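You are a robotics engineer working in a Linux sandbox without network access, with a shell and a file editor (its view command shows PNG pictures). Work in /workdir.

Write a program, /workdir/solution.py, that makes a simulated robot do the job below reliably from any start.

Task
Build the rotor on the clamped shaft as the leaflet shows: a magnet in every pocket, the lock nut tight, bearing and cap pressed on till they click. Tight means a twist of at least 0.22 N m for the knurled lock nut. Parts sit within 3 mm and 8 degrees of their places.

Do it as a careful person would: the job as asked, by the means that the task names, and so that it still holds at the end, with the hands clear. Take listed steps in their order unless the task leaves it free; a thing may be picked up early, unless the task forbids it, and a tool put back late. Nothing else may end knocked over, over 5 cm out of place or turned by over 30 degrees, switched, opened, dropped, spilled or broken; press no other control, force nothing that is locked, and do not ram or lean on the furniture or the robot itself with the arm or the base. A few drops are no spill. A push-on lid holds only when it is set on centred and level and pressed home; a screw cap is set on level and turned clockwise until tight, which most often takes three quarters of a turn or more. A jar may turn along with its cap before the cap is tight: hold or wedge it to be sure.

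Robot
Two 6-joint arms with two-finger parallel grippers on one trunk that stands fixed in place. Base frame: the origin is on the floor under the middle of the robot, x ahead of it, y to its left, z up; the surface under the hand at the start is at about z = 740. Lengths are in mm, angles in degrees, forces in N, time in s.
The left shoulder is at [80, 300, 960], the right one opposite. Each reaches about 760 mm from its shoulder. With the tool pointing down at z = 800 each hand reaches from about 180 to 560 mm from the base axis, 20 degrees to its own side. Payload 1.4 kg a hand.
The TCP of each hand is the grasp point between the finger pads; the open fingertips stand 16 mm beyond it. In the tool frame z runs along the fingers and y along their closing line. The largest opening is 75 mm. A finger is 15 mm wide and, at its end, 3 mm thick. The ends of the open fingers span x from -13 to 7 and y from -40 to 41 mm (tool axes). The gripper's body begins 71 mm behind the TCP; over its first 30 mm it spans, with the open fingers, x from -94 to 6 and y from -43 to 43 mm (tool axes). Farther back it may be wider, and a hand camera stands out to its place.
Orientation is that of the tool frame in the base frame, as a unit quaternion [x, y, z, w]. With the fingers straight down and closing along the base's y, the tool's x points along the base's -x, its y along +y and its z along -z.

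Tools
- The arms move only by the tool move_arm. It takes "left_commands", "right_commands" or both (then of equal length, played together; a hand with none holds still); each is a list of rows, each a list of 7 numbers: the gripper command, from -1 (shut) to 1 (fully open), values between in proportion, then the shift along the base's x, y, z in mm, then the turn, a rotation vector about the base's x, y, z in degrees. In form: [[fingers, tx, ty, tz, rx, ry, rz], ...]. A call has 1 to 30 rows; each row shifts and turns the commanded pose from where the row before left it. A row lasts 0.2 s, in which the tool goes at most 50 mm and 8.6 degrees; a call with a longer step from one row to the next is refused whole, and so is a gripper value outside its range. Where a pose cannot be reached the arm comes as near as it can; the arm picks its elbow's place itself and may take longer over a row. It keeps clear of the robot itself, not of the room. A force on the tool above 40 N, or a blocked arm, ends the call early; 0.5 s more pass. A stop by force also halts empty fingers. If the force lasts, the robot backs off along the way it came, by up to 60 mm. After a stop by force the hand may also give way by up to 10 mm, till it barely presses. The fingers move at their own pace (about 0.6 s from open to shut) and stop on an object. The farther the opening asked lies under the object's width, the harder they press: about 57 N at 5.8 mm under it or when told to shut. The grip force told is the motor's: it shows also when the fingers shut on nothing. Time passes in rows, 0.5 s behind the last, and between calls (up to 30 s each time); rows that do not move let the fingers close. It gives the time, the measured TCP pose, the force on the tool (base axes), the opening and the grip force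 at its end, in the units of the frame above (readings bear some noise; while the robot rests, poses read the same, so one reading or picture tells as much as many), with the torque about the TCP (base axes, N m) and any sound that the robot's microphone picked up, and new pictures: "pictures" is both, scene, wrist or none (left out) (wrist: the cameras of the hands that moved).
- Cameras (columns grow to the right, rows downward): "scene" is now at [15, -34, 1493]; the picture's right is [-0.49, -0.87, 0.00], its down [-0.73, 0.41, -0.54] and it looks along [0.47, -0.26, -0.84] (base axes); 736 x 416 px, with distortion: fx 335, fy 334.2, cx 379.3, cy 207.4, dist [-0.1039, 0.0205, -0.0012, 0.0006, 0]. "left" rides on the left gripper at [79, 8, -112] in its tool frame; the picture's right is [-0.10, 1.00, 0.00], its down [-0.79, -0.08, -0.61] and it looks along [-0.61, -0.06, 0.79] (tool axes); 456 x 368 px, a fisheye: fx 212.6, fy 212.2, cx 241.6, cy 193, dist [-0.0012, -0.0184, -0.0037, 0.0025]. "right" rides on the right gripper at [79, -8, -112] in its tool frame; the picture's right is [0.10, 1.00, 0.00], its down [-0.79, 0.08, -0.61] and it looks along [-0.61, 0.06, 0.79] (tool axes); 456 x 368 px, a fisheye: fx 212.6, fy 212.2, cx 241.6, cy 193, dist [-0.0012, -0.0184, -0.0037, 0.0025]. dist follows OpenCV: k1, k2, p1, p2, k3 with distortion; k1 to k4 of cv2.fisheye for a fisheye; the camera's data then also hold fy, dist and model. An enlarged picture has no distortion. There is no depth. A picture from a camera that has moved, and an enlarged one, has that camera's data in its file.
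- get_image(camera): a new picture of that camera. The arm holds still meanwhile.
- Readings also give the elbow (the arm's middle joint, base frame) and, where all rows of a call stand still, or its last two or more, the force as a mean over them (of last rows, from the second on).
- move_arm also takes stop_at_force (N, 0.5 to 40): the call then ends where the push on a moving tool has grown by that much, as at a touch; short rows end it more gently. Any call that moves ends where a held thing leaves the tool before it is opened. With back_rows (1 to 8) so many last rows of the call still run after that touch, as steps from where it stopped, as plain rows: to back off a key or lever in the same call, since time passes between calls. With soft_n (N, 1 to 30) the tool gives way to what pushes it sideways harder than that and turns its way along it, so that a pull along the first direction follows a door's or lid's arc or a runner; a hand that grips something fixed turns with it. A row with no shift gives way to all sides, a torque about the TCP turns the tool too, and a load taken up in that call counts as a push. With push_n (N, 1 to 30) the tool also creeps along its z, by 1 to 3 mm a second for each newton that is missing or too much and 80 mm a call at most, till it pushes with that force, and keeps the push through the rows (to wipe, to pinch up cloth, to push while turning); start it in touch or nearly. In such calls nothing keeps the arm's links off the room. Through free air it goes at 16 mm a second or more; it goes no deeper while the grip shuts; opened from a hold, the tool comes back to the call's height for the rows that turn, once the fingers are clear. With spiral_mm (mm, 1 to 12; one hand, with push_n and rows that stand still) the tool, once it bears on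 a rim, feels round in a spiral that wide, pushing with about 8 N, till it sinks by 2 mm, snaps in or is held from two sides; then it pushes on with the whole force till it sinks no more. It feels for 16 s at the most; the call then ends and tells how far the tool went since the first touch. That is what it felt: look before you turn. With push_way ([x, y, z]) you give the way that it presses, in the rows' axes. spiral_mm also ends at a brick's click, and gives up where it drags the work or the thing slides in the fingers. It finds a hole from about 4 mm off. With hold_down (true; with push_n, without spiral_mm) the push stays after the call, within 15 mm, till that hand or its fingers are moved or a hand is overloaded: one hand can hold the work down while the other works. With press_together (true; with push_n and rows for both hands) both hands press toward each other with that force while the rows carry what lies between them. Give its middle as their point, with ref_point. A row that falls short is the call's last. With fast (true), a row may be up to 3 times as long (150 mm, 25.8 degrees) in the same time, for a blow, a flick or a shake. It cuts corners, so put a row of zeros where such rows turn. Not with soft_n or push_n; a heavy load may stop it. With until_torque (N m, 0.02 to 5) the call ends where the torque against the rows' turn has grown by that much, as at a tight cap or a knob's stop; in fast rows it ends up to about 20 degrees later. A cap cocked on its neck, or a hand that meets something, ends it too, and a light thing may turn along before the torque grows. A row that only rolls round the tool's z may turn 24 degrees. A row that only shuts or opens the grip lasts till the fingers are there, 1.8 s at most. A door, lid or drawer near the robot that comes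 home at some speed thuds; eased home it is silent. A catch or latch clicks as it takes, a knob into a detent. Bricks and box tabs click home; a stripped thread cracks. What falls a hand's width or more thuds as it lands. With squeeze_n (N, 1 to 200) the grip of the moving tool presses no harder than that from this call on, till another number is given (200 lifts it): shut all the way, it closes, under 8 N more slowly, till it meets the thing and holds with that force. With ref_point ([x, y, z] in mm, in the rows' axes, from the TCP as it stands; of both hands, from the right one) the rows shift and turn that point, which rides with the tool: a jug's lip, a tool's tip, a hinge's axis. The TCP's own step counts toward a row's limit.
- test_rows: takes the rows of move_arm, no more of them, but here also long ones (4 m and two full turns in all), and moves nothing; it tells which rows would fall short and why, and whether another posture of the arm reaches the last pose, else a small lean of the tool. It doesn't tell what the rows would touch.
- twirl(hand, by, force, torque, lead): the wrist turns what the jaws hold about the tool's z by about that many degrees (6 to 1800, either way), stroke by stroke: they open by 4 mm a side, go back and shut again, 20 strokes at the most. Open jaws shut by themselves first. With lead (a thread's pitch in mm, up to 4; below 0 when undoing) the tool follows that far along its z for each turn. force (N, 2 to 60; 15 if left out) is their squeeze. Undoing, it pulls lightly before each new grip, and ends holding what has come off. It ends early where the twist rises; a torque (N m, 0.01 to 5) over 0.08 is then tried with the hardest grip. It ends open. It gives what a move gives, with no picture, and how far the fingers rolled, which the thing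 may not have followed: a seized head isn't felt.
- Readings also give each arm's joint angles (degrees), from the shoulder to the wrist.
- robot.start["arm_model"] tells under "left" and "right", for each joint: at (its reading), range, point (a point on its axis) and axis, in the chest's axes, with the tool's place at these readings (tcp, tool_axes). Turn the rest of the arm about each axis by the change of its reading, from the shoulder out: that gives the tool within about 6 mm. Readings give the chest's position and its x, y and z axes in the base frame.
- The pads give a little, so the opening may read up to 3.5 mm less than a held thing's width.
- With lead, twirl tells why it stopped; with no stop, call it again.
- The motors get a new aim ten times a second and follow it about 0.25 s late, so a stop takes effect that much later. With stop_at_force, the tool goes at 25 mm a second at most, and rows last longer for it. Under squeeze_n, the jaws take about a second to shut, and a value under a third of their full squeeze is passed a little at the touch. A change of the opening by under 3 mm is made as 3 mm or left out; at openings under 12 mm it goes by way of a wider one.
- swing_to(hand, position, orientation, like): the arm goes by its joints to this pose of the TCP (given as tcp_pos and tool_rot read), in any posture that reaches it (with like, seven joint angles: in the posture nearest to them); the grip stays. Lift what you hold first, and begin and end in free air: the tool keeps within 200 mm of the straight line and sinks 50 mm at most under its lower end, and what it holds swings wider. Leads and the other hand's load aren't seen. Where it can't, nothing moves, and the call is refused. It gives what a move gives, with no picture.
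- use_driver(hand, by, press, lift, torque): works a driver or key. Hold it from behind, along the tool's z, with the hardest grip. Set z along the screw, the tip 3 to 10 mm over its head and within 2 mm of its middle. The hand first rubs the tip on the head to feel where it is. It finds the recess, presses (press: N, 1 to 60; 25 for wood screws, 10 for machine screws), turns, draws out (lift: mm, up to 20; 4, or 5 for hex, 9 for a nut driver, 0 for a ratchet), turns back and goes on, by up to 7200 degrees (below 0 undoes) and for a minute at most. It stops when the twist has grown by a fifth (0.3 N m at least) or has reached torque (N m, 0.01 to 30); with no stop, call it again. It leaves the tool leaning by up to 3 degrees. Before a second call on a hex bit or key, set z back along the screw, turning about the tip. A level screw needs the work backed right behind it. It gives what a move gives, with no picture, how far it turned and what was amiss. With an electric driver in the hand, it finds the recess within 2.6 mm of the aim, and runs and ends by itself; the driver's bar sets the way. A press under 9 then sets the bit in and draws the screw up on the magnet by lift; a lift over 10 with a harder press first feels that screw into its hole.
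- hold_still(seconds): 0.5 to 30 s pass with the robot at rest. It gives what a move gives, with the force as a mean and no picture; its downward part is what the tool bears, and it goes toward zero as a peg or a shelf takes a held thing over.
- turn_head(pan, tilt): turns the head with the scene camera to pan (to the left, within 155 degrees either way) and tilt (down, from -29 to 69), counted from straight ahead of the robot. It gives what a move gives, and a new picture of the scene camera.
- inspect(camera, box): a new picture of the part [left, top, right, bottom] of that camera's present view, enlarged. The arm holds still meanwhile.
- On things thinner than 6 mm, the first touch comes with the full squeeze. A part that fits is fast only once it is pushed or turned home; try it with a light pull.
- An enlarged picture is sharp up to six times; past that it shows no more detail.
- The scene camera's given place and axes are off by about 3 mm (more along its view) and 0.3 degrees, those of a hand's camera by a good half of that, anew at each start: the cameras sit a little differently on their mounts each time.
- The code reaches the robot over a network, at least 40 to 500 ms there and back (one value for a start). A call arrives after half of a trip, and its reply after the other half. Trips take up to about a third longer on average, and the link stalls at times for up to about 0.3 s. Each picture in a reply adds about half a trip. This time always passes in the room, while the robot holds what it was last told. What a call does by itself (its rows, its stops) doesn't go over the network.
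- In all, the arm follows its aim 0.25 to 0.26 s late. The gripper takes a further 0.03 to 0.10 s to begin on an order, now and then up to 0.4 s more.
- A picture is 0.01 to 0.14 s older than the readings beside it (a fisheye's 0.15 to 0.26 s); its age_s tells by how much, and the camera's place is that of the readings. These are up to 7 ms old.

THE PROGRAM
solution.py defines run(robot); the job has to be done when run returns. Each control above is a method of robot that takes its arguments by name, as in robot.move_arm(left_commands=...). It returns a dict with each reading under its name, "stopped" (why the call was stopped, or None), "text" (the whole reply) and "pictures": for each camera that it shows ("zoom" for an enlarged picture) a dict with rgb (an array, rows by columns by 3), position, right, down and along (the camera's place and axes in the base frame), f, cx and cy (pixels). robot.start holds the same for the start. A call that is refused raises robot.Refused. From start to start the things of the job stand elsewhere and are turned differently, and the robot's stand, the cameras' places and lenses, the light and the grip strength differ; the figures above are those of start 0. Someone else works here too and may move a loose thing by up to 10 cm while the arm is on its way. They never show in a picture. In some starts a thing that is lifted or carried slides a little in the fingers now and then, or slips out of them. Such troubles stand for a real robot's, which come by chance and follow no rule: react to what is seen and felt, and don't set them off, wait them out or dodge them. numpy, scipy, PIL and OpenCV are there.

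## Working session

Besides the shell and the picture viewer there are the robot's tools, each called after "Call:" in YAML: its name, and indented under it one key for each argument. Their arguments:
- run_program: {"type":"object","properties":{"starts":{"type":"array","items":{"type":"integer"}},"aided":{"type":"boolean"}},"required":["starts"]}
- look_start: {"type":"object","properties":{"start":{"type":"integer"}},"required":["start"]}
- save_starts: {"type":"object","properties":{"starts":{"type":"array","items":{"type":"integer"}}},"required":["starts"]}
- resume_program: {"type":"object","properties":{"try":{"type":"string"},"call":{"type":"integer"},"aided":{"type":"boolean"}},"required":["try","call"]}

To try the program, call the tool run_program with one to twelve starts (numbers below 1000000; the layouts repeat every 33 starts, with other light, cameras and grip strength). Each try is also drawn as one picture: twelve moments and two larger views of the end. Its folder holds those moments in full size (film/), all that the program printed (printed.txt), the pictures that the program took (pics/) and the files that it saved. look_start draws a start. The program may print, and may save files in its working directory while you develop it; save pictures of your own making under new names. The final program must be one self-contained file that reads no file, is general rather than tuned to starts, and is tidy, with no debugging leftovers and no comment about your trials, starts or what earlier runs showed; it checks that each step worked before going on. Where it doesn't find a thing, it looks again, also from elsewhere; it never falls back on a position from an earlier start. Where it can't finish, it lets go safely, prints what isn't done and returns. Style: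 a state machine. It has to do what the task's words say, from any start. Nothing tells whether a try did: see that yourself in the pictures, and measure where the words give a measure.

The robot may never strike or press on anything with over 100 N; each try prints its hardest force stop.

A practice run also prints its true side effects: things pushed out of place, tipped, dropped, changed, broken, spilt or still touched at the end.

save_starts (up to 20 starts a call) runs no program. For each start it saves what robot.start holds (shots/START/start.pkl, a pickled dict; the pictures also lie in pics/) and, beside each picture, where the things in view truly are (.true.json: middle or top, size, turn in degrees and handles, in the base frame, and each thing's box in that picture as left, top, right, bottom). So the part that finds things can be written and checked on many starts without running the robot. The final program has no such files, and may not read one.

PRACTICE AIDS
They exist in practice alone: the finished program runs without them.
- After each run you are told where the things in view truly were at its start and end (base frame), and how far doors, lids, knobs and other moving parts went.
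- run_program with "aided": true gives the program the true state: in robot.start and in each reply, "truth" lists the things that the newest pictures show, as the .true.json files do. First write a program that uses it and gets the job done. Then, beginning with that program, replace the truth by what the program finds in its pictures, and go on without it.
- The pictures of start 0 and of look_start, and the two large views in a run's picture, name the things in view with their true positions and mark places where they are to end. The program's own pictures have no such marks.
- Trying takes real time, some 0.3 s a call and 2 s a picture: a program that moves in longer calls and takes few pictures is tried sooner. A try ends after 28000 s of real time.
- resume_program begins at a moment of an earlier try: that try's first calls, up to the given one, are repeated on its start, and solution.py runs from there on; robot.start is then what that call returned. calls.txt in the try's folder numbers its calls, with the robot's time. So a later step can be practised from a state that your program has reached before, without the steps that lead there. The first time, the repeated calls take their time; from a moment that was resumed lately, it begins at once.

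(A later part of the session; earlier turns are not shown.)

```bash
cd /workdir && cat src/p4_head* src/p5_arm*
```

```text
# --------------------------------------------------------------- head camera


class Head:
    """The scene camera. Its enlarged pictures are redrawn as if it looked straight down."""

    def __init__(self, robot):
        self.robot = robot
        self.picture = self.view = self.covered = self.beyond = None

    def aim(self, pan=0.0, tilt=60.0):
        self.picture = self.robot.turn_head(pan=pan, tilt=tilt)["pictures"]["scene"]

    def zoom(self, points):
        """An enlarged shot that takes in the given points."""
        height, width = self.picture["rgb"].shape[:2]
        at = lens_pixels(self.picture, apply(inv(camera_pose(self.picture)), points))
        low = np.clip(at.min(0), 0, [width - 12, height - 12])
        high = np.clip(at.max(0), low + 12, [width, height])
        picture = self.robot.inspect(camera="scene", box=[*map(float, low), *map(float, high)])["pictures"]["zoom"]
        return Shot(picture, camera_pose(picture))

    def close_up(self, point, radius):
        corners = [[x, y, z] for x in (-radius, radius) for y in (-radius, radius) for z in (-5, 5)]
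        return self.zoom(np.asarray(point) + corners)

    def overview(self, xs=(130, 830), ys=(-780, 720), tiles=(3, 3)):
        """The bench from above, one pixel a millimetre."""
        eye = pos(camera_pose(self.picture))
        pose = make_pose([[0, -1, 0], [-1, 0, 0], [0, 0, -1]], eye)
        y, x = np.meshgrid(np.arange(ys[1], ys[0], -1.0), np.arange(xs[1], xs[0], -1.0))
        ground = np.stack([x, y, np.full_like(x, TABLE + 10)], -1)
        rgb = np.zeros((*x.shape, 3), np.uint8)
        for rows in np.array_split(np.arange(x.shape[0]), tiles[0]):
            for columns in np.array_split(np.arange(x.shape[1]), tiles[1]):
                tile = np.s_[rows[0]:rows[-1] + 1, columns[0]:columns[-1] + 1]
                points = ground[tile].reshape(-1, 3)
                shot = self.zoom(points[::97])
                at = shot.pixels(points).reshape(len(rows), len(columns), 2).astype(np.float32)
                rgb[tile] = cv2.remap(shot.rgb, at[..., 0], at[..., 1], cv2.INTER_LINEAR,
                                      borderMode=cv2.BORDER_REPLICATE)
        return Shot({"rgb": rgb, "f": eye[2] - TABLE - 10, "cx": ys[1] - eye[1], "cy": xs[1] - eye[0]}, pose)

    def survey(self):
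        """Takes a new overview, and marks what lies beyond the bench's free top: floor, trunk and leaflet."""
        self.view = self.overview()
        green = np.clip(100 * cv2.medianBlur(self.view.channels[..., GREEN], 5) + 50, 0, 255).astype(np.uint8)
        other = cv2.threshold(green, 0, 1, cv2.THRESH_BINARY_INV | cv2.THRESH_OTSU)[1]
        self.covered = cv2.morphologyEx(other, cv2.MORPH_OPEN, disk(3)) > 0
        other = cv2.morphologyEx(other, cv2.MORPH_CLOSE, disk(8))
        labels = cv2.connectedComponents(cv2.morphologyEx(other, cv2.MORPH_OPEN, disk(36)))[1]
        rim = np.r_[labels[0], labels[:, 0], labels[:, -1]]
        self.beyond = np.isin(labels, rim[rim > 0])

    def is_beyond(self, point):
        x, y = self.view.pixels(point)[0].astype(int)
        return not self.view.inside(np.array([[x, y]]))[0] or bool(self.beyond[y, x])

    def scan(self, kind, count):
        """The likeliest places of a kind of part in the overview, as (score, pose)."""
        found = []
        for x in np.arange(220, 830, 175):
            for y in np.arange(-690, 700, 175):
                poses = [upright([x, y, TABLE + kind.rest], yaw) for yaw in kind.yaws]
                found += candidates(self.view, kind, poses, 90, 1.5, min(count, 8))
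        found = [(score - 0.3 * self.is_beyond(pos(pose)), pose) for score, pose in found]
        return strongest(found, 1.6 * kind.radius)[:count]

    def find_tray(self):
        _, pose = self.scan(TRAY, 1)[0]
        return fit(self.view, tray_edges(self.view.eye(pose)), pose, [5, 5, 0.1, 0.1, 0.1, 5]).pose

    def find_magnets(self, tray):
        """The magnets that stand in the tray's channels."""
        magnets = []
        for half in (TRAY_SLOTS[TRAY_SLOTS[:, 1] < 0], TRAY_SLOTS[TRAY_SLOTS[:, 1] > 0]):
            shot = self.zoom(apply(tray, np.vstack([half + [x, y, 20] for x in (-25, 25) for y in (-30, 30)])))
            for slot in half:
                guess = tray @ shift(*slot) @ shift(z=MAGNET.rest)
                score, pose = candidates(shot, MAGNET, [guess], 12, 1.5)[0]
                match = refit(shot, MAGNET, pose, [3, 3, 0.3, 0.3, 0.3, 1])

                if match.share > 0.5 and darkness(shot, match.pose) > 0.45:
                    magnets.append(match.pose)
        return magnets

    def find_plate(self):
        best = None
        for _, collar in self.scan(COLLAR, 3):
            match = find_plate(self.close_up(pos(collar), 95), collar, 8, PLATE.yaws, [5, 5, 0.3, 0.1, 0.1, 5])
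            if best is None or match.share > best.share:
                best = match
        return best


def disk(radius):
    return cv2.getStructuringElement(cv2.MORPH_ELLIPSE, (2 * radius + 1, 2 * radius + 1))


# ---------------------------------------------------------------------- arms

TRAVEL_HEIGHT = 935.0
STIFFNESS = np.array([1500.0, 1500.0, 1500.0, 175.0, 175.0, 175.0])  # N mm a degree
ERROR_SIZES = np.r_[[3.0] * 6, [7.0] * 3, [1.7] * 3, [0.2] * 3]


class Setback(Exception):
    """A step went wrong; the hand is to be cleared and the bench looked over again."""


class Arm:
    """An arm with its hand camera.

    The joint readings are off by nearly constant angles. These, the shoulder's place as the head sees it and the
    camera's seat are estimated from views of the plate. Poses given to and by this class are corrected ones.
    """

    def __init__(self, robot, side):
        self.robot, self.side, self.name = robot, side, "left" if side > 0 else "right"
        self.lens = robot.start["pictures"][self.name]
        self.errors = np.zeros(15)
        self.sightings = []
        self.sag = np.zeros(6)
        self.note(robot.start)
        self.command = self.reading
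        self.mount = inv(self.reading) @ camera_pose(self.lens)
        self.jaws = self.width

    def note(self, reply):
        self.reply = reply
        turn = Rotation.from_quat(reply[self.name + "_tool_rot"]).as_matrix()
        self.reading = make_pose(turn, reply[self.name + "_tcp_pos"])
        self.width = reply[self.name + "_grip_width"]
        self.force = np.array(reply[self.name + "_contact_force"])
        return reply

    def corrected(self, reading, errors=None):
        errors = self.errors if errors is None else errors
        return shift(*errors[6:9]) @ forward(self.side, inverse(self.side, reading) + errors[:6])

    def pose(self):
        return self.corrected(self.reading)

    def seat(self, errors=None):
        """The camera's pose in the tool frame."""
        return self.mount @ nudge(np.eye(4), (self.errors if errors is None else errors)[9:])

    def joints_for(self, pose):
        return inverse(self.side, make_pose(pose[:3, :3], pose[:3, 3] - self.errors[6:9])) - self.errors[:6]

    def margin(self, pose):
        return spare_angle(self.joints_for(pose))

    def add_sighting(self, shot, seen, known):
        """Refines the errors by a shot in which a thing with the known pose appeared at the seen pose."""
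        self.sightings.append((shot.reading, inv(shot.pose) @ seen, known))

        def misses(errors):
            steps = [step_between(pose, self.corrected(reading, errors) @ self.seat(errors) @ relative)
                     for reading, relative, pose in self.sightings]
            return np.r_[(np.array(steps) / [0.8, 0.8, 1.0, 0.4, 0.4, 0.3]).ravel(), errors / ERROR_SIZES]

        self.errors = least_squares(misses, self.errors, loss="soft_l1", f_scale=2.0, x_scale=ERROR_SIZES).x

    def look(self, points):
        """An enlarged shot of the hand camera that takes in the given points."""
        height, width = self.lens["rgb"].shape[:2]
        at = lens_pixels(self.lens, apply(inv(self.pose() @ self.seat()), points))
        half = np.clip(np.ptp(at, axis=0).max() / 2, 30, 150)
        x, y = np.clip((at.min(0) + at.max(0)) / 2, half, [width - half, height - half])
        box = [float(x - half), float(y - half), float(x + half), float(y + half)]
        picture = self.robot.inspect(camera=self.name, box=box)["pictures"]["zoom"]
        reading = camera_pose(picture) @ inv(self.mount)
        shot = Shot(picture, self.corrected(reading) @ self.seat())
        shot.reading, shot.tool = reading, self.corrected(reading)
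        return shot

    def look_at(self, point, radius):
        return self.look(np.asarray(point) + radius * np.vstack([np.eye(3), -np.eye(3)]))

    def row(self, step=(0.0,) * 6):
        return [float(np.clip(self.jaws / 37.5 - 1, -1, 1)), *map(float, step)]

    def send(self, rows, **options):
        return self.note(self.robot.move_arm(**{self.name + "_commands": rows}, **options))

    def drive(self, commands, speed=150.0, rest=0, **options):
        """Runs through uncorrected poses at speed (mm a second)."""
        rows, last = [], self.command
        for command in commands:
            step = step_between(last, command)
            count = int(np.ceil(max(np.linalg.norm(step[:3]) / min(0.2 * speed, 48),
                                    np.linalg.norm(step[3:]) / min(0.1 * speed, 8), 1e-6)))
            rows += [self.row(step / count)] * count
            last = command
        rows += [self.row()] * rest
        self.command = last
        for first in range(0, len(rows), 30):
            reply = self.send(rows[first:first + 30], **options)
            if reply["stopped"]:
                self.command = self.reading
                if not options:
                    raise Setback("the %s arm was stopped: %s" % (self.name, reply["stopped"]))
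                break
        return reply

    def move(self, *poses, lead=0.0, **options):
        """Runs through poses; the joints are aimed lead degrees beyond them."""
        commands = []
        for pose in poses:
            aim = self.joints_for(pose) + self.sag + lead
            command = self.tipped(forward(self.side, aim), range(-12, 13),
                                  lambda other: spare_angle(inverse(self.side, other), 6) > 0)
            commands.append(forward(self.side, np.clip(aim, JOINT_LOW, JOINT_HIGH)) if command is None else command)
        return self.drive(commands, **options)

    def press(self, pose, point, force, **options):
        """Makes the soft joints push with a force at a point of the tool frame, where the tool is held at pose."""
        joints = self.joints_for(pose)
        ends = [apply(forward(self.side, joints + change), point) for change in np.vstack([np.eye(6), -np.eye(6)])]
        torques = np.degrees((np.array(ends[:6]) - ends[6:]) / 2 @ force)
        return self.move(pose, lead=torques / STIFFNESS, speed=25.0, **options)

    def steer(self, pose, speed=40.0, gain=0.8):
        """Moves through free air, and learns how far the soft joints trail."""
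        self.move(pose, speed=speed, rest=1)
        self.sag = np.clip(self.sag + gain * (self.joints_for(pose) - inverse(self.side, self.reading)), -4, 4)

    def descend(self, pose, heights):
        """Comes down over a pose in stages, each of which corrects the next."""
        for height in heights:
            self.steer(raised(pose, height), speed=max(30.0, 3.0 * height))

    def lift(self, height, speed=40.0):
        """Goes straight up, allowing for the friction of the joints that turn back."""
        pose = self.pose()
        goal = self.within_reach(raised(pose, height))
        goal = raised(pose, height) if goal is None else goal
        self.sag = self.sag + 0.7 * np.tanh((self.joints_for(goal) - self.joints_for(pose)) / (0.015 * height))
        self.move(goal, speed=speed)

    def route(self, start, end):
        """Poses on the way by the joints, kept from dipping under the straight line."""
        first, last = self.joints_for(start), self.joints_for(end)
        poses = []
        for part in np.linspace(0, 1, 2 + int(np.abs(last - first).max() / 7))[1:]:
            pose = self.corrected(forward(self.side, first + part * (last - first)))
            lifted = raised(pose, max(0.0, start[2, 3] + part * (end[2, 3] - start[2, 3]) - pose[2, 3]))
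            poses.append(lifted if self.margin(lifted) > 0 else pose)
        return poses

    def travel(self, pose):
        return self.move(*self.route(self.pose(), pose), speed=200.0)

    def tipped(self, pose, tips, will_do):
        """The pose, tipped towards or away from the shoulder as little as it takes; or None."""
        axis = unit(np.cross(pos(pose) - shoulder(self.side), UP))
        poses = (nudge(pose, np.r_[0, 0, 0, tip * axis]) for tip in sorted(tips, key=abs))
        return next(filter(will_do, poses), None)

    def within_reach(self, pose):
        return self.tipped(pose, range(-32, 49, 4), lambda other: self.margin(other) > 1)

    def column(self, pose, step=25.0):
        """Poses from just over this one up to the height of travel."""
        rise = max(TRAVEL_HEIGHT - pose[2, 3], 10.0)
        count = int(np.ceil(rise / step))
        return [self.within_reach(raised(pose, rise * (k + 1) / count)) for k in range(count)]

    def radial(self, point):
        return heading(np.asarray(point) - shoulder(self.side))

    def calibrate(self, plate):
        """Looks at the plate in several postures. Tells whether the views agree."""
        middle, good = apply(plate, [0, 0, 10]), 0
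        for turn, lean in [(0, 5), (-60, 15), (-35, 0), (0, 28), (35, 0), (70, 15)]:
            views = [shift(*rot_z(self.radial(middle))[:3, 0] * -back)
                     @ tool_pose(middle + 185 * UP, self.radial(middle) + turn, lean) @ shift(50.0)
                     for back in range(0, 200, 15)]
            view = next((view for view in views if self.margin(view) > 4), None)
            if view is None:
                continue
            self.travel(view)
            first = not self.sightings
            shot = self.look_at(middle, 125 if first else 90)
            match = find_plate(shot, plate, 70 if first else 35, (-8, -4, 0, 4, 8), [15, 15, 15, 5, 5, 5])
            if match.share > 0.65:
                self.add_sighting(shot, match.pose, plate)
                good += 1
        return good >= 4

    def swing(self, pose):
        joints = self.joints_for(pose)
        self.command = forward(self.side, joints)
        return self.note(self.robot.swing_to(
            hand=self.name, position=pos(self.command).tolist(), like=np.insert(joints, 2, 0.0).tolist(),
            orientation=Rotation.from_matrix(self.command[:3, :3]).as_quat().tolist()))

    def set_jaws(self, width, **options):
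        self.jaws = width
        return self.send([self.row()], **options)

    def parking(self):
        """A pose beside the robot, out of the head's view."""
        return tool_pose([130, 560 * self.side, 960], 75 * self.side)
```

```bash
cd /workdir && cat src/p6_bench*
```

```text
# ------------------------------------------------------------------ planning
# A grip table holds a cost for each arm, lean and facing; it is infinite where that grip cannot be had.

LEANS = np.arange(-10, 56, 5)
FACINGS = np.arange(0, 360, 10)
HOVER = 40.0
RELAY_COST = 5.0
FLANGE, SHOULDER, THREAD, SEAT, TIP = 44.0, 104.5, 121.5, 132.5, 141.5
SHAFT_STEPS = [(23.8, 22), (14, FLANGE), (9, SHOULDER), (6, THREAD), (5, SEAT), (3, TIP)]


def grip_pose(kind, facing, lean):
    """The tool's pose in the frame of a part that it grips near its fingertips."""
    corner = 6.5 * (abs(np.sin(np.radians(lean))) + np.cos(np.radians(lean)))
    return tool_pose([0, 0, kind.grip + corner], facing, lean) @ shift(z=-10)


@lru_cache
def hand_points(opening, side):
    """Points on the fingers, the gripper's body, the wrist and the camera, in the tool frame."""
    points, spacing = [], 4 if opening < 20 else 12
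    for z in np.r_[np.arange(16, -61, -0.4 * spacing - 2), -75, -95]:
        rear = np.interp(z, [-48, -36, -20, 0, 16], [-90, -62, -42, -21, -5])
        thick = np.interp(z, [-70, -40, -15, 0, 16], [28, 17, 8, 4, 3])
        points += [[x, way * (opening / 2 + out), z] for x in np.linspace(rear, 6.5, 2 + int((6.5 - rear) / spacing))
                   for out in (0, thick) for way in (1, -1)]
    points += [[x, y, -71] for x in np.linspace(-94, 6, 9) for y in np.linspace(-43, 43, 9)]
    points += [[x, y, z] for x in (-94, -44, 6) for y in (-48, 0, 48) for z in (-110, -170, -240)]
    points += [[x, 0, -114] for x in range(15, 70, 12)]
    points += [[83 + x, 8 * side + y, -118 + z] for x, z in ((-18, 0), (0, 18), (18, 0)) for y in (-14, 0, 14)]
    return np.array(points, float)


def gap_between(points, cylinders):
    """The least gap between points and upright cylinders; it is told up to 30 mm."""
    cylinders = cylinders[cylinders[:, 3] > points[:, 2].min() - 30]
    points = points[points[:, 2] < cylinders[:, 3].max(initial=0) + 30]
    aside = np.hypot(points[:, :1] - cylinders[:, 0], points[:, 1:2] - cylinders[:, 1]) - cylinders[:, 2]
    return np.maximum(aside, points[:, 2:] - cylinders[:, 3]).min(initial=30.0)


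def tilted_entry(x=0.8, y=6.5, z=0.0, tilt=1.0):
    """A magnet in its pocket's frame, tipped away from the shaft and sideways, its lowest corner at x, y, z."""
    return shift(x, y, z) @ rot_y(12 * tilt) @ rot_x(-6.5 * tilt) @ shift(-2.5, -9)


class Thing:
    def __init__(self, kind, pose):
        self.kind, self.pose, self.relays = kind, pose, 0


class Place:
    """Where a part is to go: its kind, the height of the stack before it, and a magnet's pocket."""

    def __init__(self, kind, stack, pocket=None):
        self.kind, self.stack, self.pocket = kind, stack, pocket


class Move:
    """A thing's way to its place, or to a spot on the bench from where another grip takes it on."""

    def __init__(self, cost, arm, grip, thing, place, relay):
        self.cost, self.arm, self.grip, self.thing, self.place, self.relay = cost, arm, grip, thing, place, relay
        self.turn, self.tries = None, 0


class Bench:
    """What stands on the bench, as upright cylinders, and the leaflet as a wall that leans back."""

    def __init__(self, head, plate):
        self.head, self.plate = head, plate
        self.things, self.fixtures = [], []
        self.stack = FLANGE
        view = head.view
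        x, y = np.meshgrid(np.arange(view.width), np.arange(view.height))
        corner, right, down = (view.on_level(pixel, TABLE) for pixel in ([0, 0], [1, 0], [0, 1]))
        front = [(point - pos(plate)) @ plate[:3, 0] for point in (corner, right, down)]
        wall = head.beyond & (front[0] + x * (front[1] - front[0]) + y * (front[2] - front[0]) < -100)
        self.wall = (cv2.distanceTransform((~wall).astype(np.uint8), cv2.DIST_L2, 3)
                     - cv2.distanceTransform(wall.astype(np.uint8), cv2.DIST_L2, 3))

    def rotor(self, stack):
        """Rows of x, y, radius and top."""
        steps = SHAFT_STEPS + [(CORE.radius, stack)] * (stack > FLANGE)
        return np.array([[*pos(self.plate)[:2], radius, TABLE + top] for radius, top in steps])

    def cylinders(self, stack, without=None):
        rows = [[*apply(self.plate, [x, y, 0])[:2], 38, TABLE + 13] for x in (-22, 22) for y in (-30, 30)]
        rows += [[*thing.pose[:2, 3], thing.kind.radius, thing.pose[2, 3] + thing.kind.height]
                 for thing in self.things if thing is not without]
        return np.vstack([self.rotor(stack), rows + self.fixtures])

    def clearance(self, points, cylinders):
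        """The least gap of the hand's points; the fingertips may come close to the bench's top."""
        view = self.head.view
        at = view.pixels(np.c_[points[:, :2], np.full(len(points), TABLE)]).astype(int)
        wall = self.wall[np.clip(at[:, 1], 0, view.height - 1), np.clip(at[:, 0], 0, view.width - 1)]
        trunk = np.maximum(points[:, 0] - 150, points[:, 2] - 900)
        return min(gap_between(points, cylinders), (wall + 0.15 * (points[:, 2] - TABLE)).min(), trunk.min(),
                   points[24:, 2].min() - TABLE + 3)

    def in_sight(self, eye, kind, pose, stack):
        """Whether the rotor leaves the view of a part free."""
        rim = apply(pose, ring(0.8 * kind.radius, kind.height, ANY, 0, 6)[:, :3])
        return gap_between(np.linspace(np.tile(eye, (6, 1)), rim, 24).reshape(-1, 3), self.rotor(stack)) > 0

    def awkwardness(self, arm, tools, opening=None, cylinders=None, least=3.0):
        """The cost of a row of tool poses. The last is the highest, and the hand must be able to come down to it."""
        if arm.margin(tools[-1]) < 2:
            return np.inf
        margin, above = min(map(arm.margin, tools)), arm.column(tools[-1], 50.0)
        if margin < 2 or any(tool is None for tool in above):
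            return np.inf
        cost = (max(0, 15 - margin) / 5) ** 2
        if cylinders is None:
            return cost
        gap = min(self.clearance(apply(tool, hand_points(opening, arm.side)), cylinders) for tool in tools + above)
        return cost + max(0, 4 * least + 5 - gap) / 3 if gap >= least else np.inf

    def resting_cost(self, arm, kind, pose, grip, stack, thing=None):
        """The cost of taking a part from the bench, or of standing it there."""
        tools = [pose @ grip, raised(pose @ grip, HOVER)]
        cost = self.awkwardness(arm, tools, kind.opening, self.cylinders(stack, thing))
        if np.isfinite(cost) and not self.in_sight(pos(tools[1] @ arm.mount), kind, pose, stack):
            cost += 8
        return cost

    def seat_of(self, place):
        """A magnet's pose over its pocket, or any other part's pose on the stack."""
        if place.kind is MAGNET:
            return self.plate @ rot_z(60 * place.pocket) @ shift(POCKET_RADIUS, 0, place.stack)
        return self.plate @ shift(z=place.stack)

    def placing_cost(self, arm, place, grip):
        """The cost of bringing a part to its place; grip is the tool's pose in that place's frame."""
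        seat = self.seat_of(place)
        if place.kind is MAGNET:
            stations = shift(z=-10), tilted_entry(2.5, 9, -4, 0.5), tilted_entry(2.5, 9, -2), shift(z=22)
            return self.awkwardness(arm, [seat @ station @ grip for station in stations], 18,
                                    self.rotor(place.stack), 1.0)
        turns = (30, -30, 0) if place.kind is NUT else (0,)
        tools = [seat @ rot_z(turn) @ grip for turn in turns]
        return self.awkwardness(arm, tools + [raised(tools[-1], TIP + 14 - place.stack)])

    def free_spots(self, arms, count):
        """Places on the bare bench that are well clear and easy for the arms to reach."""
        room = cv2.distanceTransform((~self.head.covered).astype(np.uint8), cv2.DIST_L2, 3)
        cylinders, scored = self.cylinders(TIP), []
        for x in range(250, 620, 12):
            for y in range(-500, 560, 12):
                column, row = self.head.view.pixels([x, y, TABLE])[0].astype(int)
                gaps = np.hypot(cylinders[:, 0] - x, cylinders[:, 1] - y) - cylinders[:, 2]
                clear = min(room[row, column], gaps.min())
                reach = [np.hypot(*([x, y] - shoulder(arm.side)[:2])) for arm in arms]
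                if clear > 36:
                    strain = sum(max(r - 450, 340 - r, 0) for r in reach)
                    scored.append((min(clear, 65) + 0.4 * min(gaps[0], 140) - 0.5 * strain, upright([x, y, TABLE])))
        return [pose for _, pose in strongest(scored, 60)[:count]]


class Planner:
    """Pairs the things of a kind with their places, and picks arms and grips."""

    def __init__(self, bench, arms, kind):
        self.bench, self.arms, self.kind = bench, arms, kind
        self.tables = {}

    def table(self, key, cost, facings=FACINGS):
        if key not in self.tables:
            costs = np.full((len(self.arms), len(LEANS), len(FACINGS)), np.inf)
            for index in np.ndindex(costs.shape):
                arm, lean, facing = self.arms[index[0]], LEANS[index[1]], FACINGS[index[2]]
                if facing in facings:
                    costs[index] = cost(arm, grip_pose(self.kind, facing, lean))
            self.tables[key] = costs
        return self.tables[key]

    @property
    def facings(self):
        """A magnet is gripped by its narrow edges only."""
        return (0, 180) if self.kind is MAGNET else FACINGS

    def resting(self, pose, stack, thing=None):
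        costs = self.table((pose.tobytes(), stack), lambda arm, grip: self.bench.resting_cost(
            arm, self.kind, pose, grip, stack, thing), self.facings if thing else FACINGS)
        return costs + (((LEANS - 10) / 30) ** 2)[:, None]

    def placing(self, place):
        costs = self.table(place, lambda arm, grip: self.bench.placing_cost(arm, place, grip), self.facings)
        return costs + (((LEANS - 10) / 15) ** 2 + 6 * (LEANS > 35))[:, None]

    def join(self, start, goal):
        """The cheapest grip that serves two tables: cost, arm and grip."""
        costs = start + np.min([np.roll(goal, turn // 10, axis=2) for turn in range(0, 360, self.kind.symmetry)], 0)
        arm, lean, facing = np.unravel_index(costs.argmin(), costs.shape)
        return costs.min(), self.arms[arm], grip_pose(self.kind, FACINGS[facing], LEANS[lean])

    def spots(self):
        if "spots" not in self.tables:
            self.tables["spots"] = [spot for arms in ([self.arms], [[arm] for arm in self.arms]) for some in arms
                                    for spot in self.bench.free_spots(some, len(some))]
        return self.tables["spots"]

    def stops(self, place):
        """Poses on the bench from which a part can be taken on to its place: (cost from there, pose, grip table)."""
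        if ("stops", place) not in self.tables:
            stops = self.tables["stops", place] = []
            for spot in self.spots():
                for yaw in range(0, self.kind.symmetry, 10):
                    there, later = (np.roll(self.resting(spot, stack), -yaw // 10, axis=2)
                                    for stack in (self.bench.stack, place.stack))
                    later = np.where(np.isin(FACINGS, self.facings), later, np.inf)
                    stops.append((min(self.join(later, self.placing(place))[0], 99.0), spot @ rot_z(yaw), there))
        return self.tables["stops", place]

    def stop_for(self, arm, grip, place):
        """The best pose on the bench for a part that is held with this grip."""
        options = [(onward + self.bench.resting_cost(arm, self.kind, pose @ rot_z(turn), grip, self.bench.stack),
                    pose @ rot_z(turn))
                   for onward, pose, _ in self.stops(place) for turn in range(0, 360, self.kind.symmetry)]
        cost, pose = min(options, key=lambda option: option[0], default=(np.inf, None))
        if not np.isfinite(cost):
            raise Setback("there is no room to put the %s down" % self.kind.name)
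        return pose

    def move_for(self, thing, place):
        moves = [Move(*self.join(self.resting(thing.pose, place.stack, thing), self.placing(place)),
                      thing, place, False)]
        toll = RELAY_COST * (1 + 2 * thing.relays)
        if moves[0].cost > toll + 2:
            for onward, _, there in self.stops(place):
                cost, arm, grip = self.join(self.resting(thing.pose, self.bench.stack, thing), there)
                moves.append(Move(cost + toll + (onward if onward < 99 else np.inf), arm, grip, thing, place, True))
        return min(moves, key=lambda move: move.cost)

    def moves(self, places):
        """The cheapest set of moves that fills the places."""
        things = [thing for thing in self.bench.things if thing.kind is self.kind]
        places = [place for place in places if place.kind is self.kind]
        moves = [[self.move_for(thing, place) for place in places] for thing in things]
        costs = np.reshape([min(move.cost, 99.0) for row in moves for move in row], (len(things), len(places)))
        return [moves[row][column] for row, column in zip(*linear_sum_assignment(costs))]


def leaflet_order():
    """The places, in the order in which the leaflet fills them."""
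    places, stack = [], FLANGE
    for kind in (DISC, CORE, CORE, DISC, NUT, BEARING, CAP):
        places.append(Place(kind, stack))
        stack = {NUT: THREAD, BEARING: SEAT}.get(kind, stack + kind.height)
        if kind is CORE:
            places += [Place(MAGNET, stack, pocket) for pocket in range(6)]
    return places
```

```bash
cd /workdir && cat src/p7_job*
```

```text
# ------------------------------------------------------------------- the job

TIGHT = 0.6
# Where the magnet's leading corner is aimed in the pocket, how far the magnet is tipped, and the force on it.
MAGNET_ENTRY = [(1.8, 7.5, 1, (0.5, 0.5, -2.5)), (2.5, 9, 1, (1.5, 1.5, -3)), (2.5, 9, 1, (2, 2.5, -3)),
                (2.5, 9, 0.5, (1, 2.5, -3)), (2.5, 9, 0, (0, 1.5, -3.5)), (2.5, 9, 0, (0, 0, -4)),
                (2.5, 9, 0, (-2, -2, -3)), (2.5, 9, 0, (2, -2, -3)), (2.5, 9, 0, (-2, 2.5, -3)),
                (2.5, 9, 0, (0, 0, -4))]


class Job:
    """A state machine: each state is a method that returns the next state, or None at the end."""

    def __init__(self, robot):
        self.robot = robot
        self.arms = [Arm(robot, 1), Arm(robot, -1)]
        self.head = Head(robot)
        self.todo = leaflet_order()
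        self.bench = self.arm = self.move = self.held = self.base = self.top = None
        self.strokes = 0
        self.arranged = False
        self.setbacks = 0

    @property
    def kind(self):
        return self.move.thing.kind

    @property
    def plate(self):
        return self.bench.plate

    # ---- moving between places

    def come_over(self, arm, tool):
        """Brings the hand to a pose by way of the free air over it."""
        if self.arm is not arm:
            self.clear_view()
        self.arm = arm
        column = arm.column(tool)[::-1]
        arm.move(*arm.route(arm.pose(), column[0]), *column, tool, speed=200.0)

    def withdraw(self):
        self.arm.move(*[pose for pose in self.arm.column(self.arm.pose()) if pose is not None], speed=120.0)

    def clear_view(self):
        if self.arm is not None:
            self.arm.sag[:] = 0
            self.arm.travel(self.arm.parking())
        self.arm = None

    def part_pose(self):
        """Where the held part is."""
        return self.arm.pose() @ self.held

    def tool_for(self, pose):
        return pose @ inv(self.held)

    # ---- states: finding things

    def start(self):
        for arm in self.arms:
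            arm.swing(arm.parking())
        self.head.aim()
        self.head.survey()
        plate = self.head.find_plate()
        self.bench = Bench(self.head, plate.pose)
        self.take_stock()
        for arm in self.arms:
            self.arm = arm
            arm.calibrate(self.plate)
            self.clear_view()
        return self.choose

    def take_stock(self):
        things = []
        for kind in (CORE, DISC, BEARING, CAP, NUT):
            wanted, matches = sum(place.kind is kind for place in self.todo), []
            for score, pose in self.head.scan(kind, wanted + 3):
                taken = [self.plate] + [thing.pose for thing in things]
                if min(np.hypot(*(pos(pose) - pos(other))[:2]) for other in taken) < 32 or len(matches) == wanted:
                    continue
                match = find_part(self.head.close_up(pos(pose), kind.radius + 25), kind, pose, 6, rise=0.5)
                note("stock", kind.name, score, match.share, match.pose)
                if match.share + score > 1.0:
                    matches.append(Thing(kind, match.pose))
            things += matches
        tray = self.head.find_tray()
        things += [Thing(MAGNET, pose) for pose in self.head.find_magnets(tray)]
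        self.bench.fixtures = [[*apply(tray, slot)[:2], 38, TABLE + 14] for slot in TRAY_SLOTS]
        self.bench.things = things

    def step(self, state):
        try:
            return state()
        except Setback as setback:
            note("SETBACK", setback)
            self.setbacks += 1
            return self.recover if self.setbacks < 3 and (self.arm is None or self.arm.width < 2 or self.held is None) else None

    def recover(self):
        """Clears the hand and looks the bench over again."""
        if self.arm is not None:
            self.withdraw()
            self.arm.set_jaws(75)
            self.held = None
        self.clear_view()
        self.head.survey()
        note("overview", shot=self.head.view)
        self.take_stock()
        return self.choose

    # ---- states: choosing and picking

    def planner(self, kind):
        return Planner(self.bench, self.arms, kind)

    def due(self):
        """The places that may be filled next."""
        return [place for place in self.todo if (place.kind, place.stack) == (self.todo[0].kind, self.todo[0].stack)]

    def choose(self):
        """Picks the next move. Parts that need a stop on the bench get it early, while the rotor is still low."""
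        if not self.todo:
            return self.finish
        moves = []
        if not self.arranged:
            moves = [move for kind in (CORE, NUT, BEARING, CAP, DISC)
                     for move in self.planner(kind).moves(self.todo) if move.relay]
            self.arranged = not moves
        moves = moves or [move for move in self.planner(self.todo[0].kind).moves(self.todo)
                          if move.place in self.due()]
        if not moves:
            raise Setback("no %s is to be seen" % self.todo[0].kind.name)
        self.move = move = min(moves, key=lambda move: move.cost)
        note("plan", self.kind.name, move.cost, move.arm.name, move.grip, move.thing.pose, move.place.pocket, move.relay)
        if not np.isfinite(move.cost):
            raise Setback("no way to reach the " + self.kind.name)
        return self.pick

    def pick(self):
        arm, thing, grip, kind = self.move.arm, self.move.thing, self.move.grip, self.kind
        if arm.jaws != kind.opening:
            arm.set_jaws(kind.opening)
        arm.sag[:] = 0
        self.come_over(arm, raised(thing.pose @ grip, HOVER))
        for height, reach in ((14, 18), (0, 6)):
            shot = arm.look_at(apply(thing.pose, [0, 0, kind.height / 2]), kind.radius + reach)
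            match = find_part(shot, kind, thing.pose, reach)
            note("see", kind.name, match.share, match.pose, shot=shot, kind=kind, match=match)
            if match.share < 0.55:
                raise Setback("the %s is not where it was" % kind.name)
            thing.pose = match.pose
            arm.descend(thing.pose @ grip, (26, 14) if height else (6, 0))
        self.held = inv(arm.pose()) @ thing.pose
        arm.set_jaws(0)
        note("grip", arm.width, inv(arm.pose()) @ thing.pose @ grip)
        if abs(arm.width + 1 - 2 * kind.radius) > 3:
            raise Setback("the grip on the %s missed" % kind.name)
        self.bench.things.remove(thing)
        arm.lift(30)
        self.withdraw()
        return self.carry

    def carry(self):
        """Checks the grip that was really got, and settles where the part goes with it."""
        move, kind, bench = self.move, self.kind, self.bench
        self.measure_held()
        move.tries += 1
        if not move.relay and move.tries <= 4:
            options = [(bench.placing_cost(self.arm, place, rot_z(turn) @ inv(self.held))
                        + 4 * (place is not move.place), place, turn)
                       for place in self.due() for turn in range(0, 360, kind.symmetry)]
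            cost, place, turn = min(options, key=lambda option: option[0])
            note("carry", cost, place.pocket, turn)
            if np.isfinite(cost):
                move.place, move.turn = place, rot_z(turn)
                return {MAGNET: self.insert_magnet, NUT: self.start_nut, BEARING: self.press_on,
                        CAP: self.press_on}.get(kind, self.slide_on)
        return self.put_down

    def measure_held(self):
        arm, kind = self.arm, self.kind
        shot = arm.look_at(apply(self.part_pose(), [0, 0, kind.height / 2]), kind.radius + 13)
        guess = shot.tool @ self.held
        edges = held_edges(kind, shot.eye(guess))
        _, pose = search(shot, edges, guess, 6 * shot.scale(pos(guess)), 2.5)[0]
        match = refit(shot, kind, pose, [3, 3, 3, 2, 4, 2], guess, edges)
        note("held", match.share, inv(guess) @ match.pose, shot=shot, edges=edges, match=match)
        if abs(arm.width + 1 - 2 * kind.radius) > 3:
            raise Setback("the %s is not in the hand" % kind.name)
        if match.share > 0.6:
            self.held = inv(shot.tool) @ match.pose

    def let_go(self, opening):
        arm = self.arm
        arm.sag[:] = 0
        arm.move(arm.pose())
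        arm.set_jaws(opening)
        self.held = None

    def put_down(self):
        """Stands the part on the bench, for the other hand or for another grip."""
        arm, kind = self.arm, self.kind
        tool = self.tool_for(self.planner(kind).stop_for(arm, inv(self.held), self.move.place))
        self.come_over(arm, raised(tool, HOVER))
        arm.descend(tool, (24, 12, 5))
        arm.move(raised(tool, -5), speed=15.0)
        pose = self.part_pose()
        note("down", pose)
        self.let_go(kind.opening)
        arm.move(raised(arm.pose(), 30), speed=40.0)
        self.withdraw()
        self.move.thing.pose = upright([*pose[:2, 3], TABLE], yaw_of(pose))
        self.move.thing.relays += 1
        self.bench.things.append(self.move.thing)
        return self.choose

    # ---- states: building

    def height(self):
        """The height of the held part's underside over the bench."""
        return self.part_pose()[2, 3] - self.base[2, 3]

    def tool_at(self, height, aside=(0.0, 0.0), turn=0.0):
        """The tool's pose that has the held part on the shaft's axis at this height."""
        return self.tool_for(shift(*aside, height) @ self.base @ rot_z(turn) @ self.move.turn)

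    def sight_plate(self):
        """Sets base, the plate's pose as the working arm sees it from where it is."""
        shot = self.arm.look_at(apply(self.plate, [0, 0, 10]), 85)
        edges = plate_edges(None)
        _, pose = search(shot, edges, self.plate, 6 * shot.scale(pos(self.plate)), 1.5)[0]
        match = fit(shot, edges, pose, [3, 3, 2, 0.3, 0.3, 1], (5, 4, 3, 2, 2), self.plate)
        note("plate", match.share, inv(self.plate) @ match.pose, shot=shot, edges=edges, match=match)
        self.base = upright(pos(match.pose), yaw_of(match.pose)) if match.share > 0.35 else self.plate

    def sight_seated(self, place, sigma, reach=4.0):
        """Fits the part that should be in this place. Gives the match and the place's pose."""
        kind, seat = place.kind, raised(self.base, place.stack)
        shot = self.arm.look_at(apply(seat, [0, 0, kind.height]), kind.radius + 8)
        edges = kind.edges(shot.eye(seat))
        _, pose = search(shot, edges, seat, reach * shot.scale(pos(seat)), 2.0)[0]
        match = refit(shot, kind, pose, sigma, seat, edges)
        note("seated", kind.name, match.share, inv(seat) @ match.pose, shot=shot, edges=edges, match=match)
        return match, seat

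    def line_up(self):
        """Hovers the held part over the shaft, and finds the axis at the rotor's top."""
        self.base = self.plate
        self.come_over(self.arm, self.tool_at(TIP + 14))
        self.arm.steer(self.tool_at(TIP + 12))
        self.measure_held()
        self.sight_plate()
        if self.top is not None:
            match, seat = self.sight_seated(self.top, [2, 2, 0.05, 0.05, 0.05, 1])
            if match.share > 0.3:
                self.base = shift(*(pos(match.pose) - pos(seat))[:2]) @ self.base

    def work_past(self, step):
        """Lowers the held part past a step of the shaft. Where it rests on the step, it is rubbed to and fro."""
        arm = self.arm
        arm.move(self.tool_at(step - 5), speed=15.0)
        way = heading(pos(self.base) - pos(self.part_pose()))
        note("touch", step, inv(self.base) @ self.part_pose(), arm.force)
        for stroke in range(8):
            along = rot_z(way + 205 * stroke)[:3, 0]
            for reach in (6, 9, 12, 15):
                if self.height() < step - 2.5:
                    return
                arm.move(self.tool_at(step - 4.5, reach * along[:2], reach * (-1) ** stroke / 2), speed=20.0)
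                note("rub", stroke, reach, inv(self.base) @ self.part_pose(), arm.force)
                if (pos(self.part_pose()) - pos(self.base)) @ along > 2.5:
                    break
        raise Setback("the %s does not go onto the shaft" % self.kind.name)

    def slide_on(self):
        """Lowers a disc or a core over the shaft, as far as the hand can follow it."""
        arm, kind, seat = self.arm, self.kind, self.move.place.stack
        self.line_up()
        arm.descend(self.tool_at(0), (TIP + 6, 130, 118, 110))
        note("over", inv(self.base) @ self.part_pose())
        if seat > SHOULDER - 8:
            arm.move(self.tool_at(seat - 2), speed=15.0)
            self.let_go(kind.opening)
            return self.centre_disc
        self.work_past(SHOULDER)
        lowest = TIP - 74 / -self.tool_at(0)[2, 2] - kind.grip - 7.5
        arm.move(self.tool_at(SHOULDER - 10), self.tool_at(lowest - 3 if lowest > seat + 3 else seat - 8), speed=25.0)
        note("low", inv(self.base) @ self.part_pose())
        self.let_go(kind.opening)
        return self.check_seat

    def sweep(self, arm, kind, height, leans):
        """The widest run of facings, falling, in which the arm can hold a part on the shaft: a function and the run."""
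        best = None
        for lean in leans:
            def tool(facing, sink=0.0, lean=lean):
                return upright(pos(self.base) + (height - sink) * UP) @ grip_pose(kind, facing, lean)

            facings = arm.radial(pos(self.base)) + np.arange(90, -91, -5)
            free = "".join("-+"[min(arm.margin(raised(tool(facing), h)) for h in (0, 25)) > 3] for facing in facings)
            run = max(free.split("-"), key=len)
            spare = max(0, len(run) - 25) // 2
            run = facings[free.index(run) + spare:][:min(len(run), 25)]
            if best is None or len(run) > len(best[1]):
                best = tool, run
        if len(best[1]) < 5:
            raise Setback("the hand cannot turn about the shaft")
        return best

    def centre_disc(self):
        """Closes the jaws round the top disc and the core under it, which draws the disc off the shaft's shoulder."""
        arm, facing = self.arm, yaw_of(self.arm.pose()) + 180
        self.rise(30)
        tool, facings = self.sweep(arm, DISC, self.move.place.stack - 6, (15, 25, 35, 45))
        tool = tool(max(facings[1:-1], key=lambda other: abs(np.sin(np.radians(other - facing)))))
        arm.set_jaws(72)
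        arm.travel(raised(tool, 30))
        arm.descend(tool, (20, 8, 0))
        arm.set_jaws(0)
        note("squeeze", arm.width)
        self.let_go(72)
        return self.check_seat

    def rise(self, height):
        self.arm.move(self.arm.within_reach(raised(self.arm.pose(), height)), speed=50.0)

    def check_seat(self):
        """Looks whether the part has come to lie in its place."""
        place = self.move.place
        self.rise(max(30.0, 135 - self.arm.pose()[2, 3] + TABLE))
        self.sight_plate()
        match, seat = self.sight_seated(place, [0.5, 0.5, 4, 1, 1, 2], 7.0)
        self.withdraw()
        self.top, self.bench.stack = place, place.stack + min(place.kind.height, 26) * (place.kind in (DISC, CORE))
        self.bench.stack = min(self.bench.stack, 106)
        self.todo.remove(place)
        return self.choose

    def sight_core(self):
        """The pose of the pocket that is being filled, as the working arm sees it from where it is."""
        place = self.move.place
        guess = self.plate @ shift(z=place.stack - CORE.height)
        shot = self.arm.look_at(apply(guess, [0, 0, CORE.height]), 36)
        edges = core_edges(None)
        _, pose = search(shot, edges, guess, 6 * shot.scale(pos(guess)), 2.0)[0]
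        match = fit(shot, edges, pose, [3, 3, 1.5, 0.5, 0.5, 2], (8, 5, 3, 2, 2), guess)
        note("core", match.share, inv(guess) @ match.pose, shot=shot, edges=edges, match=match)
        if match.share < 0.4:
            raise Setback("the core is not to be seen")
        return match.pose @ rot_z(60 * place.pocket) @ shift(POCKET_RADIUS, 0, CORE.height)

    def insert_magnet(self):
        """Tips a corner of the magnet into the pocket, draws it into the pocket's corner and rights it."""
        arm, turn = self.arm, self.move.turn
        goal = self.bench.seat_of(self.move.place) @ turn
        self.come_over(arm, self.tool_for(raised(goal, 22)))
        for _ in range(3):
            arm.steer(self.tool_for(raised(goal, 18)))
            self.measure_held()
            pocket = self.sight_core()
            arm.descend(self.tool_for(pocket @ tilted_entry() @ turn), (12, 7, 3))
            note("over", apply(inv(pocket) @ self.part_pose() @ inv(turn), [2.5, 9, 0]))
            arm.move(self.tool_for(pocket @ tilted_entry(z=-2.5) @ turn), speed=15.0)
            corner = apply(inv(pocket) @ self.part_pose() @ inv(turn), [2.5, 9, 0])
            note("push", 1, 0, corner)
            for x, y, tilt, force in MAGNET_ENTRY:
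                arm.press(self.tool_for(pocket @ tilted_entry(x, y, min(corner[2], -1), tilt) @ turn),
                          apply(self.held @ inv(turn), [2.5 * tilt, 9 * tilt, 0]), pocket[:3, :3] @ force)
                corner = apply(inv(pocket) @ self.part_pose() @ inv(turn), [2.5, 9, 0])
                note("push", tilt, force, corner, arm.force @ pocket[:3, :3])
                if tilt == 0 and corner[2] < -6.5:
                    arm.move(self.tool_for(raised(pocket, -13) @ turn), speed=20.0)
                    note("in", _, inv(pocket @ turn) @ self.part_pose())
                    self.let_go(27)
                    return self.check_pocket
                if np.abs(corner[:2] - [2.5, 9]).max() > 6:
                    break
            arm.move(self.tool_for(raised(pocket, 4) @ turn), self.tool_for(raised(pocket, 15) @ turn), speed=30.0)
        raise Setback("the magnet does not go into its pocket")

    def check_pocket(self):
        self.rise(25)
        self.sight_core()
        self.withdraw()
        self.todo.remove(self.move.place)
        return self.choose

    def start_nut(self):
        """Sets the nut on the start of the thread."""
        self.line_up()
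        self.arm.descend(self.tool_at(0), (TIP + 6, 139, 135))
        self.work_past(SEAT)
        self.work_past(THREAD)
        self.arm.move(self.tool_at(THREAD - 13), speed=15.0)
        note("nut", inv(self.base) @ self.part_pose(), self.arm.force)
        self.let_go(NUT.opening)
        self.strokes = 0
        return self.run_down

    def grip_nut(self):
        """Grips the nut as far back as the hand can turn. Gives the stroke's poses and facings as sweep does."""
        arm = self.arm
        tool, facings = self.sweep(arm, NUT, self.move.place.stack + 2.5, (25, 15, 35, 5, 45))
        back = facings[facings > facings[0] - wrap(facings[0] - yaw_of(arm.pose()) - 180) % 360][::-1]
        arm.move(*[tool(facing, -2) for facing in back], tool(facings[0]), speed=100.0)
        arm.steer(tool(facings[0]))
        arm.steer(tool(facings[0]))
        arm.set_jaws(0)
        if abs(arm.width + 1 - 2 * NUT.radius) > 3:
            raise Setback("the grip on the nut missed")
        return tool, facings

    def run_down(self):
        """Turns the nut clockwise by one stroke."""
        self.strokes += 1
        if self.strokes > 70:
            raise Setback("the nut does not come tight")
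        tool, facings = self.grip_nut()
        reply = self.arm.move(*[tool(facing, 2) for facing in facings[1:]], speed=70.0, until_torque=0.35)
        note("stroke", self.strokes, len(facings), self.arm.pose()[2, 3], reply["stopped"] is not None)
        self.let_go(NUT.opening)
        return self.tighten if reply["stopped"] else self.run_down

    def tighten(self):
        """Turns on in small steps till the twist is well over what is asked, friction and all."""
        arm, twists = self.arm, [0.0]
        tool, facings = self.grip_nut()
        for facing in np.arange(facings[0], facings[-1], -3.0):
            twists.append(arm.move(tool(facing, 1), speed=30.0, rest=2)[arm.name + "_wrist_torque"][2])
            if np.mean(twists[-2:]) > TIGHT:
                break
        note("twists", np.array(twists))
        self.let_go(NUT.opening)
        return self.check_seat if np.mean(twists[-2:]) > TIGHT else self.run_down

    def press_on(self):
        """Sets the bearing or the cap on its seat and presses harder and harder till it clicks."""
        arm, seat = self.arm, self.move.place.stack
        step = SEAT if self.kind is BEARING else TIP
        self.line_up()
        arm.descend(self.tool_at(0), (TIP + 8, step + 4, step + 2))
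        self.work_past(step)
        clicked = False
        for force in range(4, 37, 4):
            clicked = "heard" in arm.press(self.tool_at(seat), pos(self.held), -force * UP, rest=1)
            note("press", force, inv(self.base) @ self.part_pose(), arm.force, arm.reply.get("heard"))
            if clicked or arm.force[2] > 32:
                break
        arm.move(self.tool_at(seat - 2), speed=60.0)
        note("eased", inv(self.base) @ self.part_pose(), arm.force)
        if not clicked:
            raise Setback("the %s did not click" % self.kind.name)
        self.let_go(self.kind.opening)
        return self.check_seat

    def finish(self):
        self.clear_view()


def held_edges(kind, eye):
    if kind is MAGNET:
        edges = magnet_edges(eye, 0.0)
        return edges[(edges[:, 2] < 13) | (np.abs(edges[:, 4]) > 0.9)]
    return kind.edges(eye)


def note(*items, **things):
    pass
```

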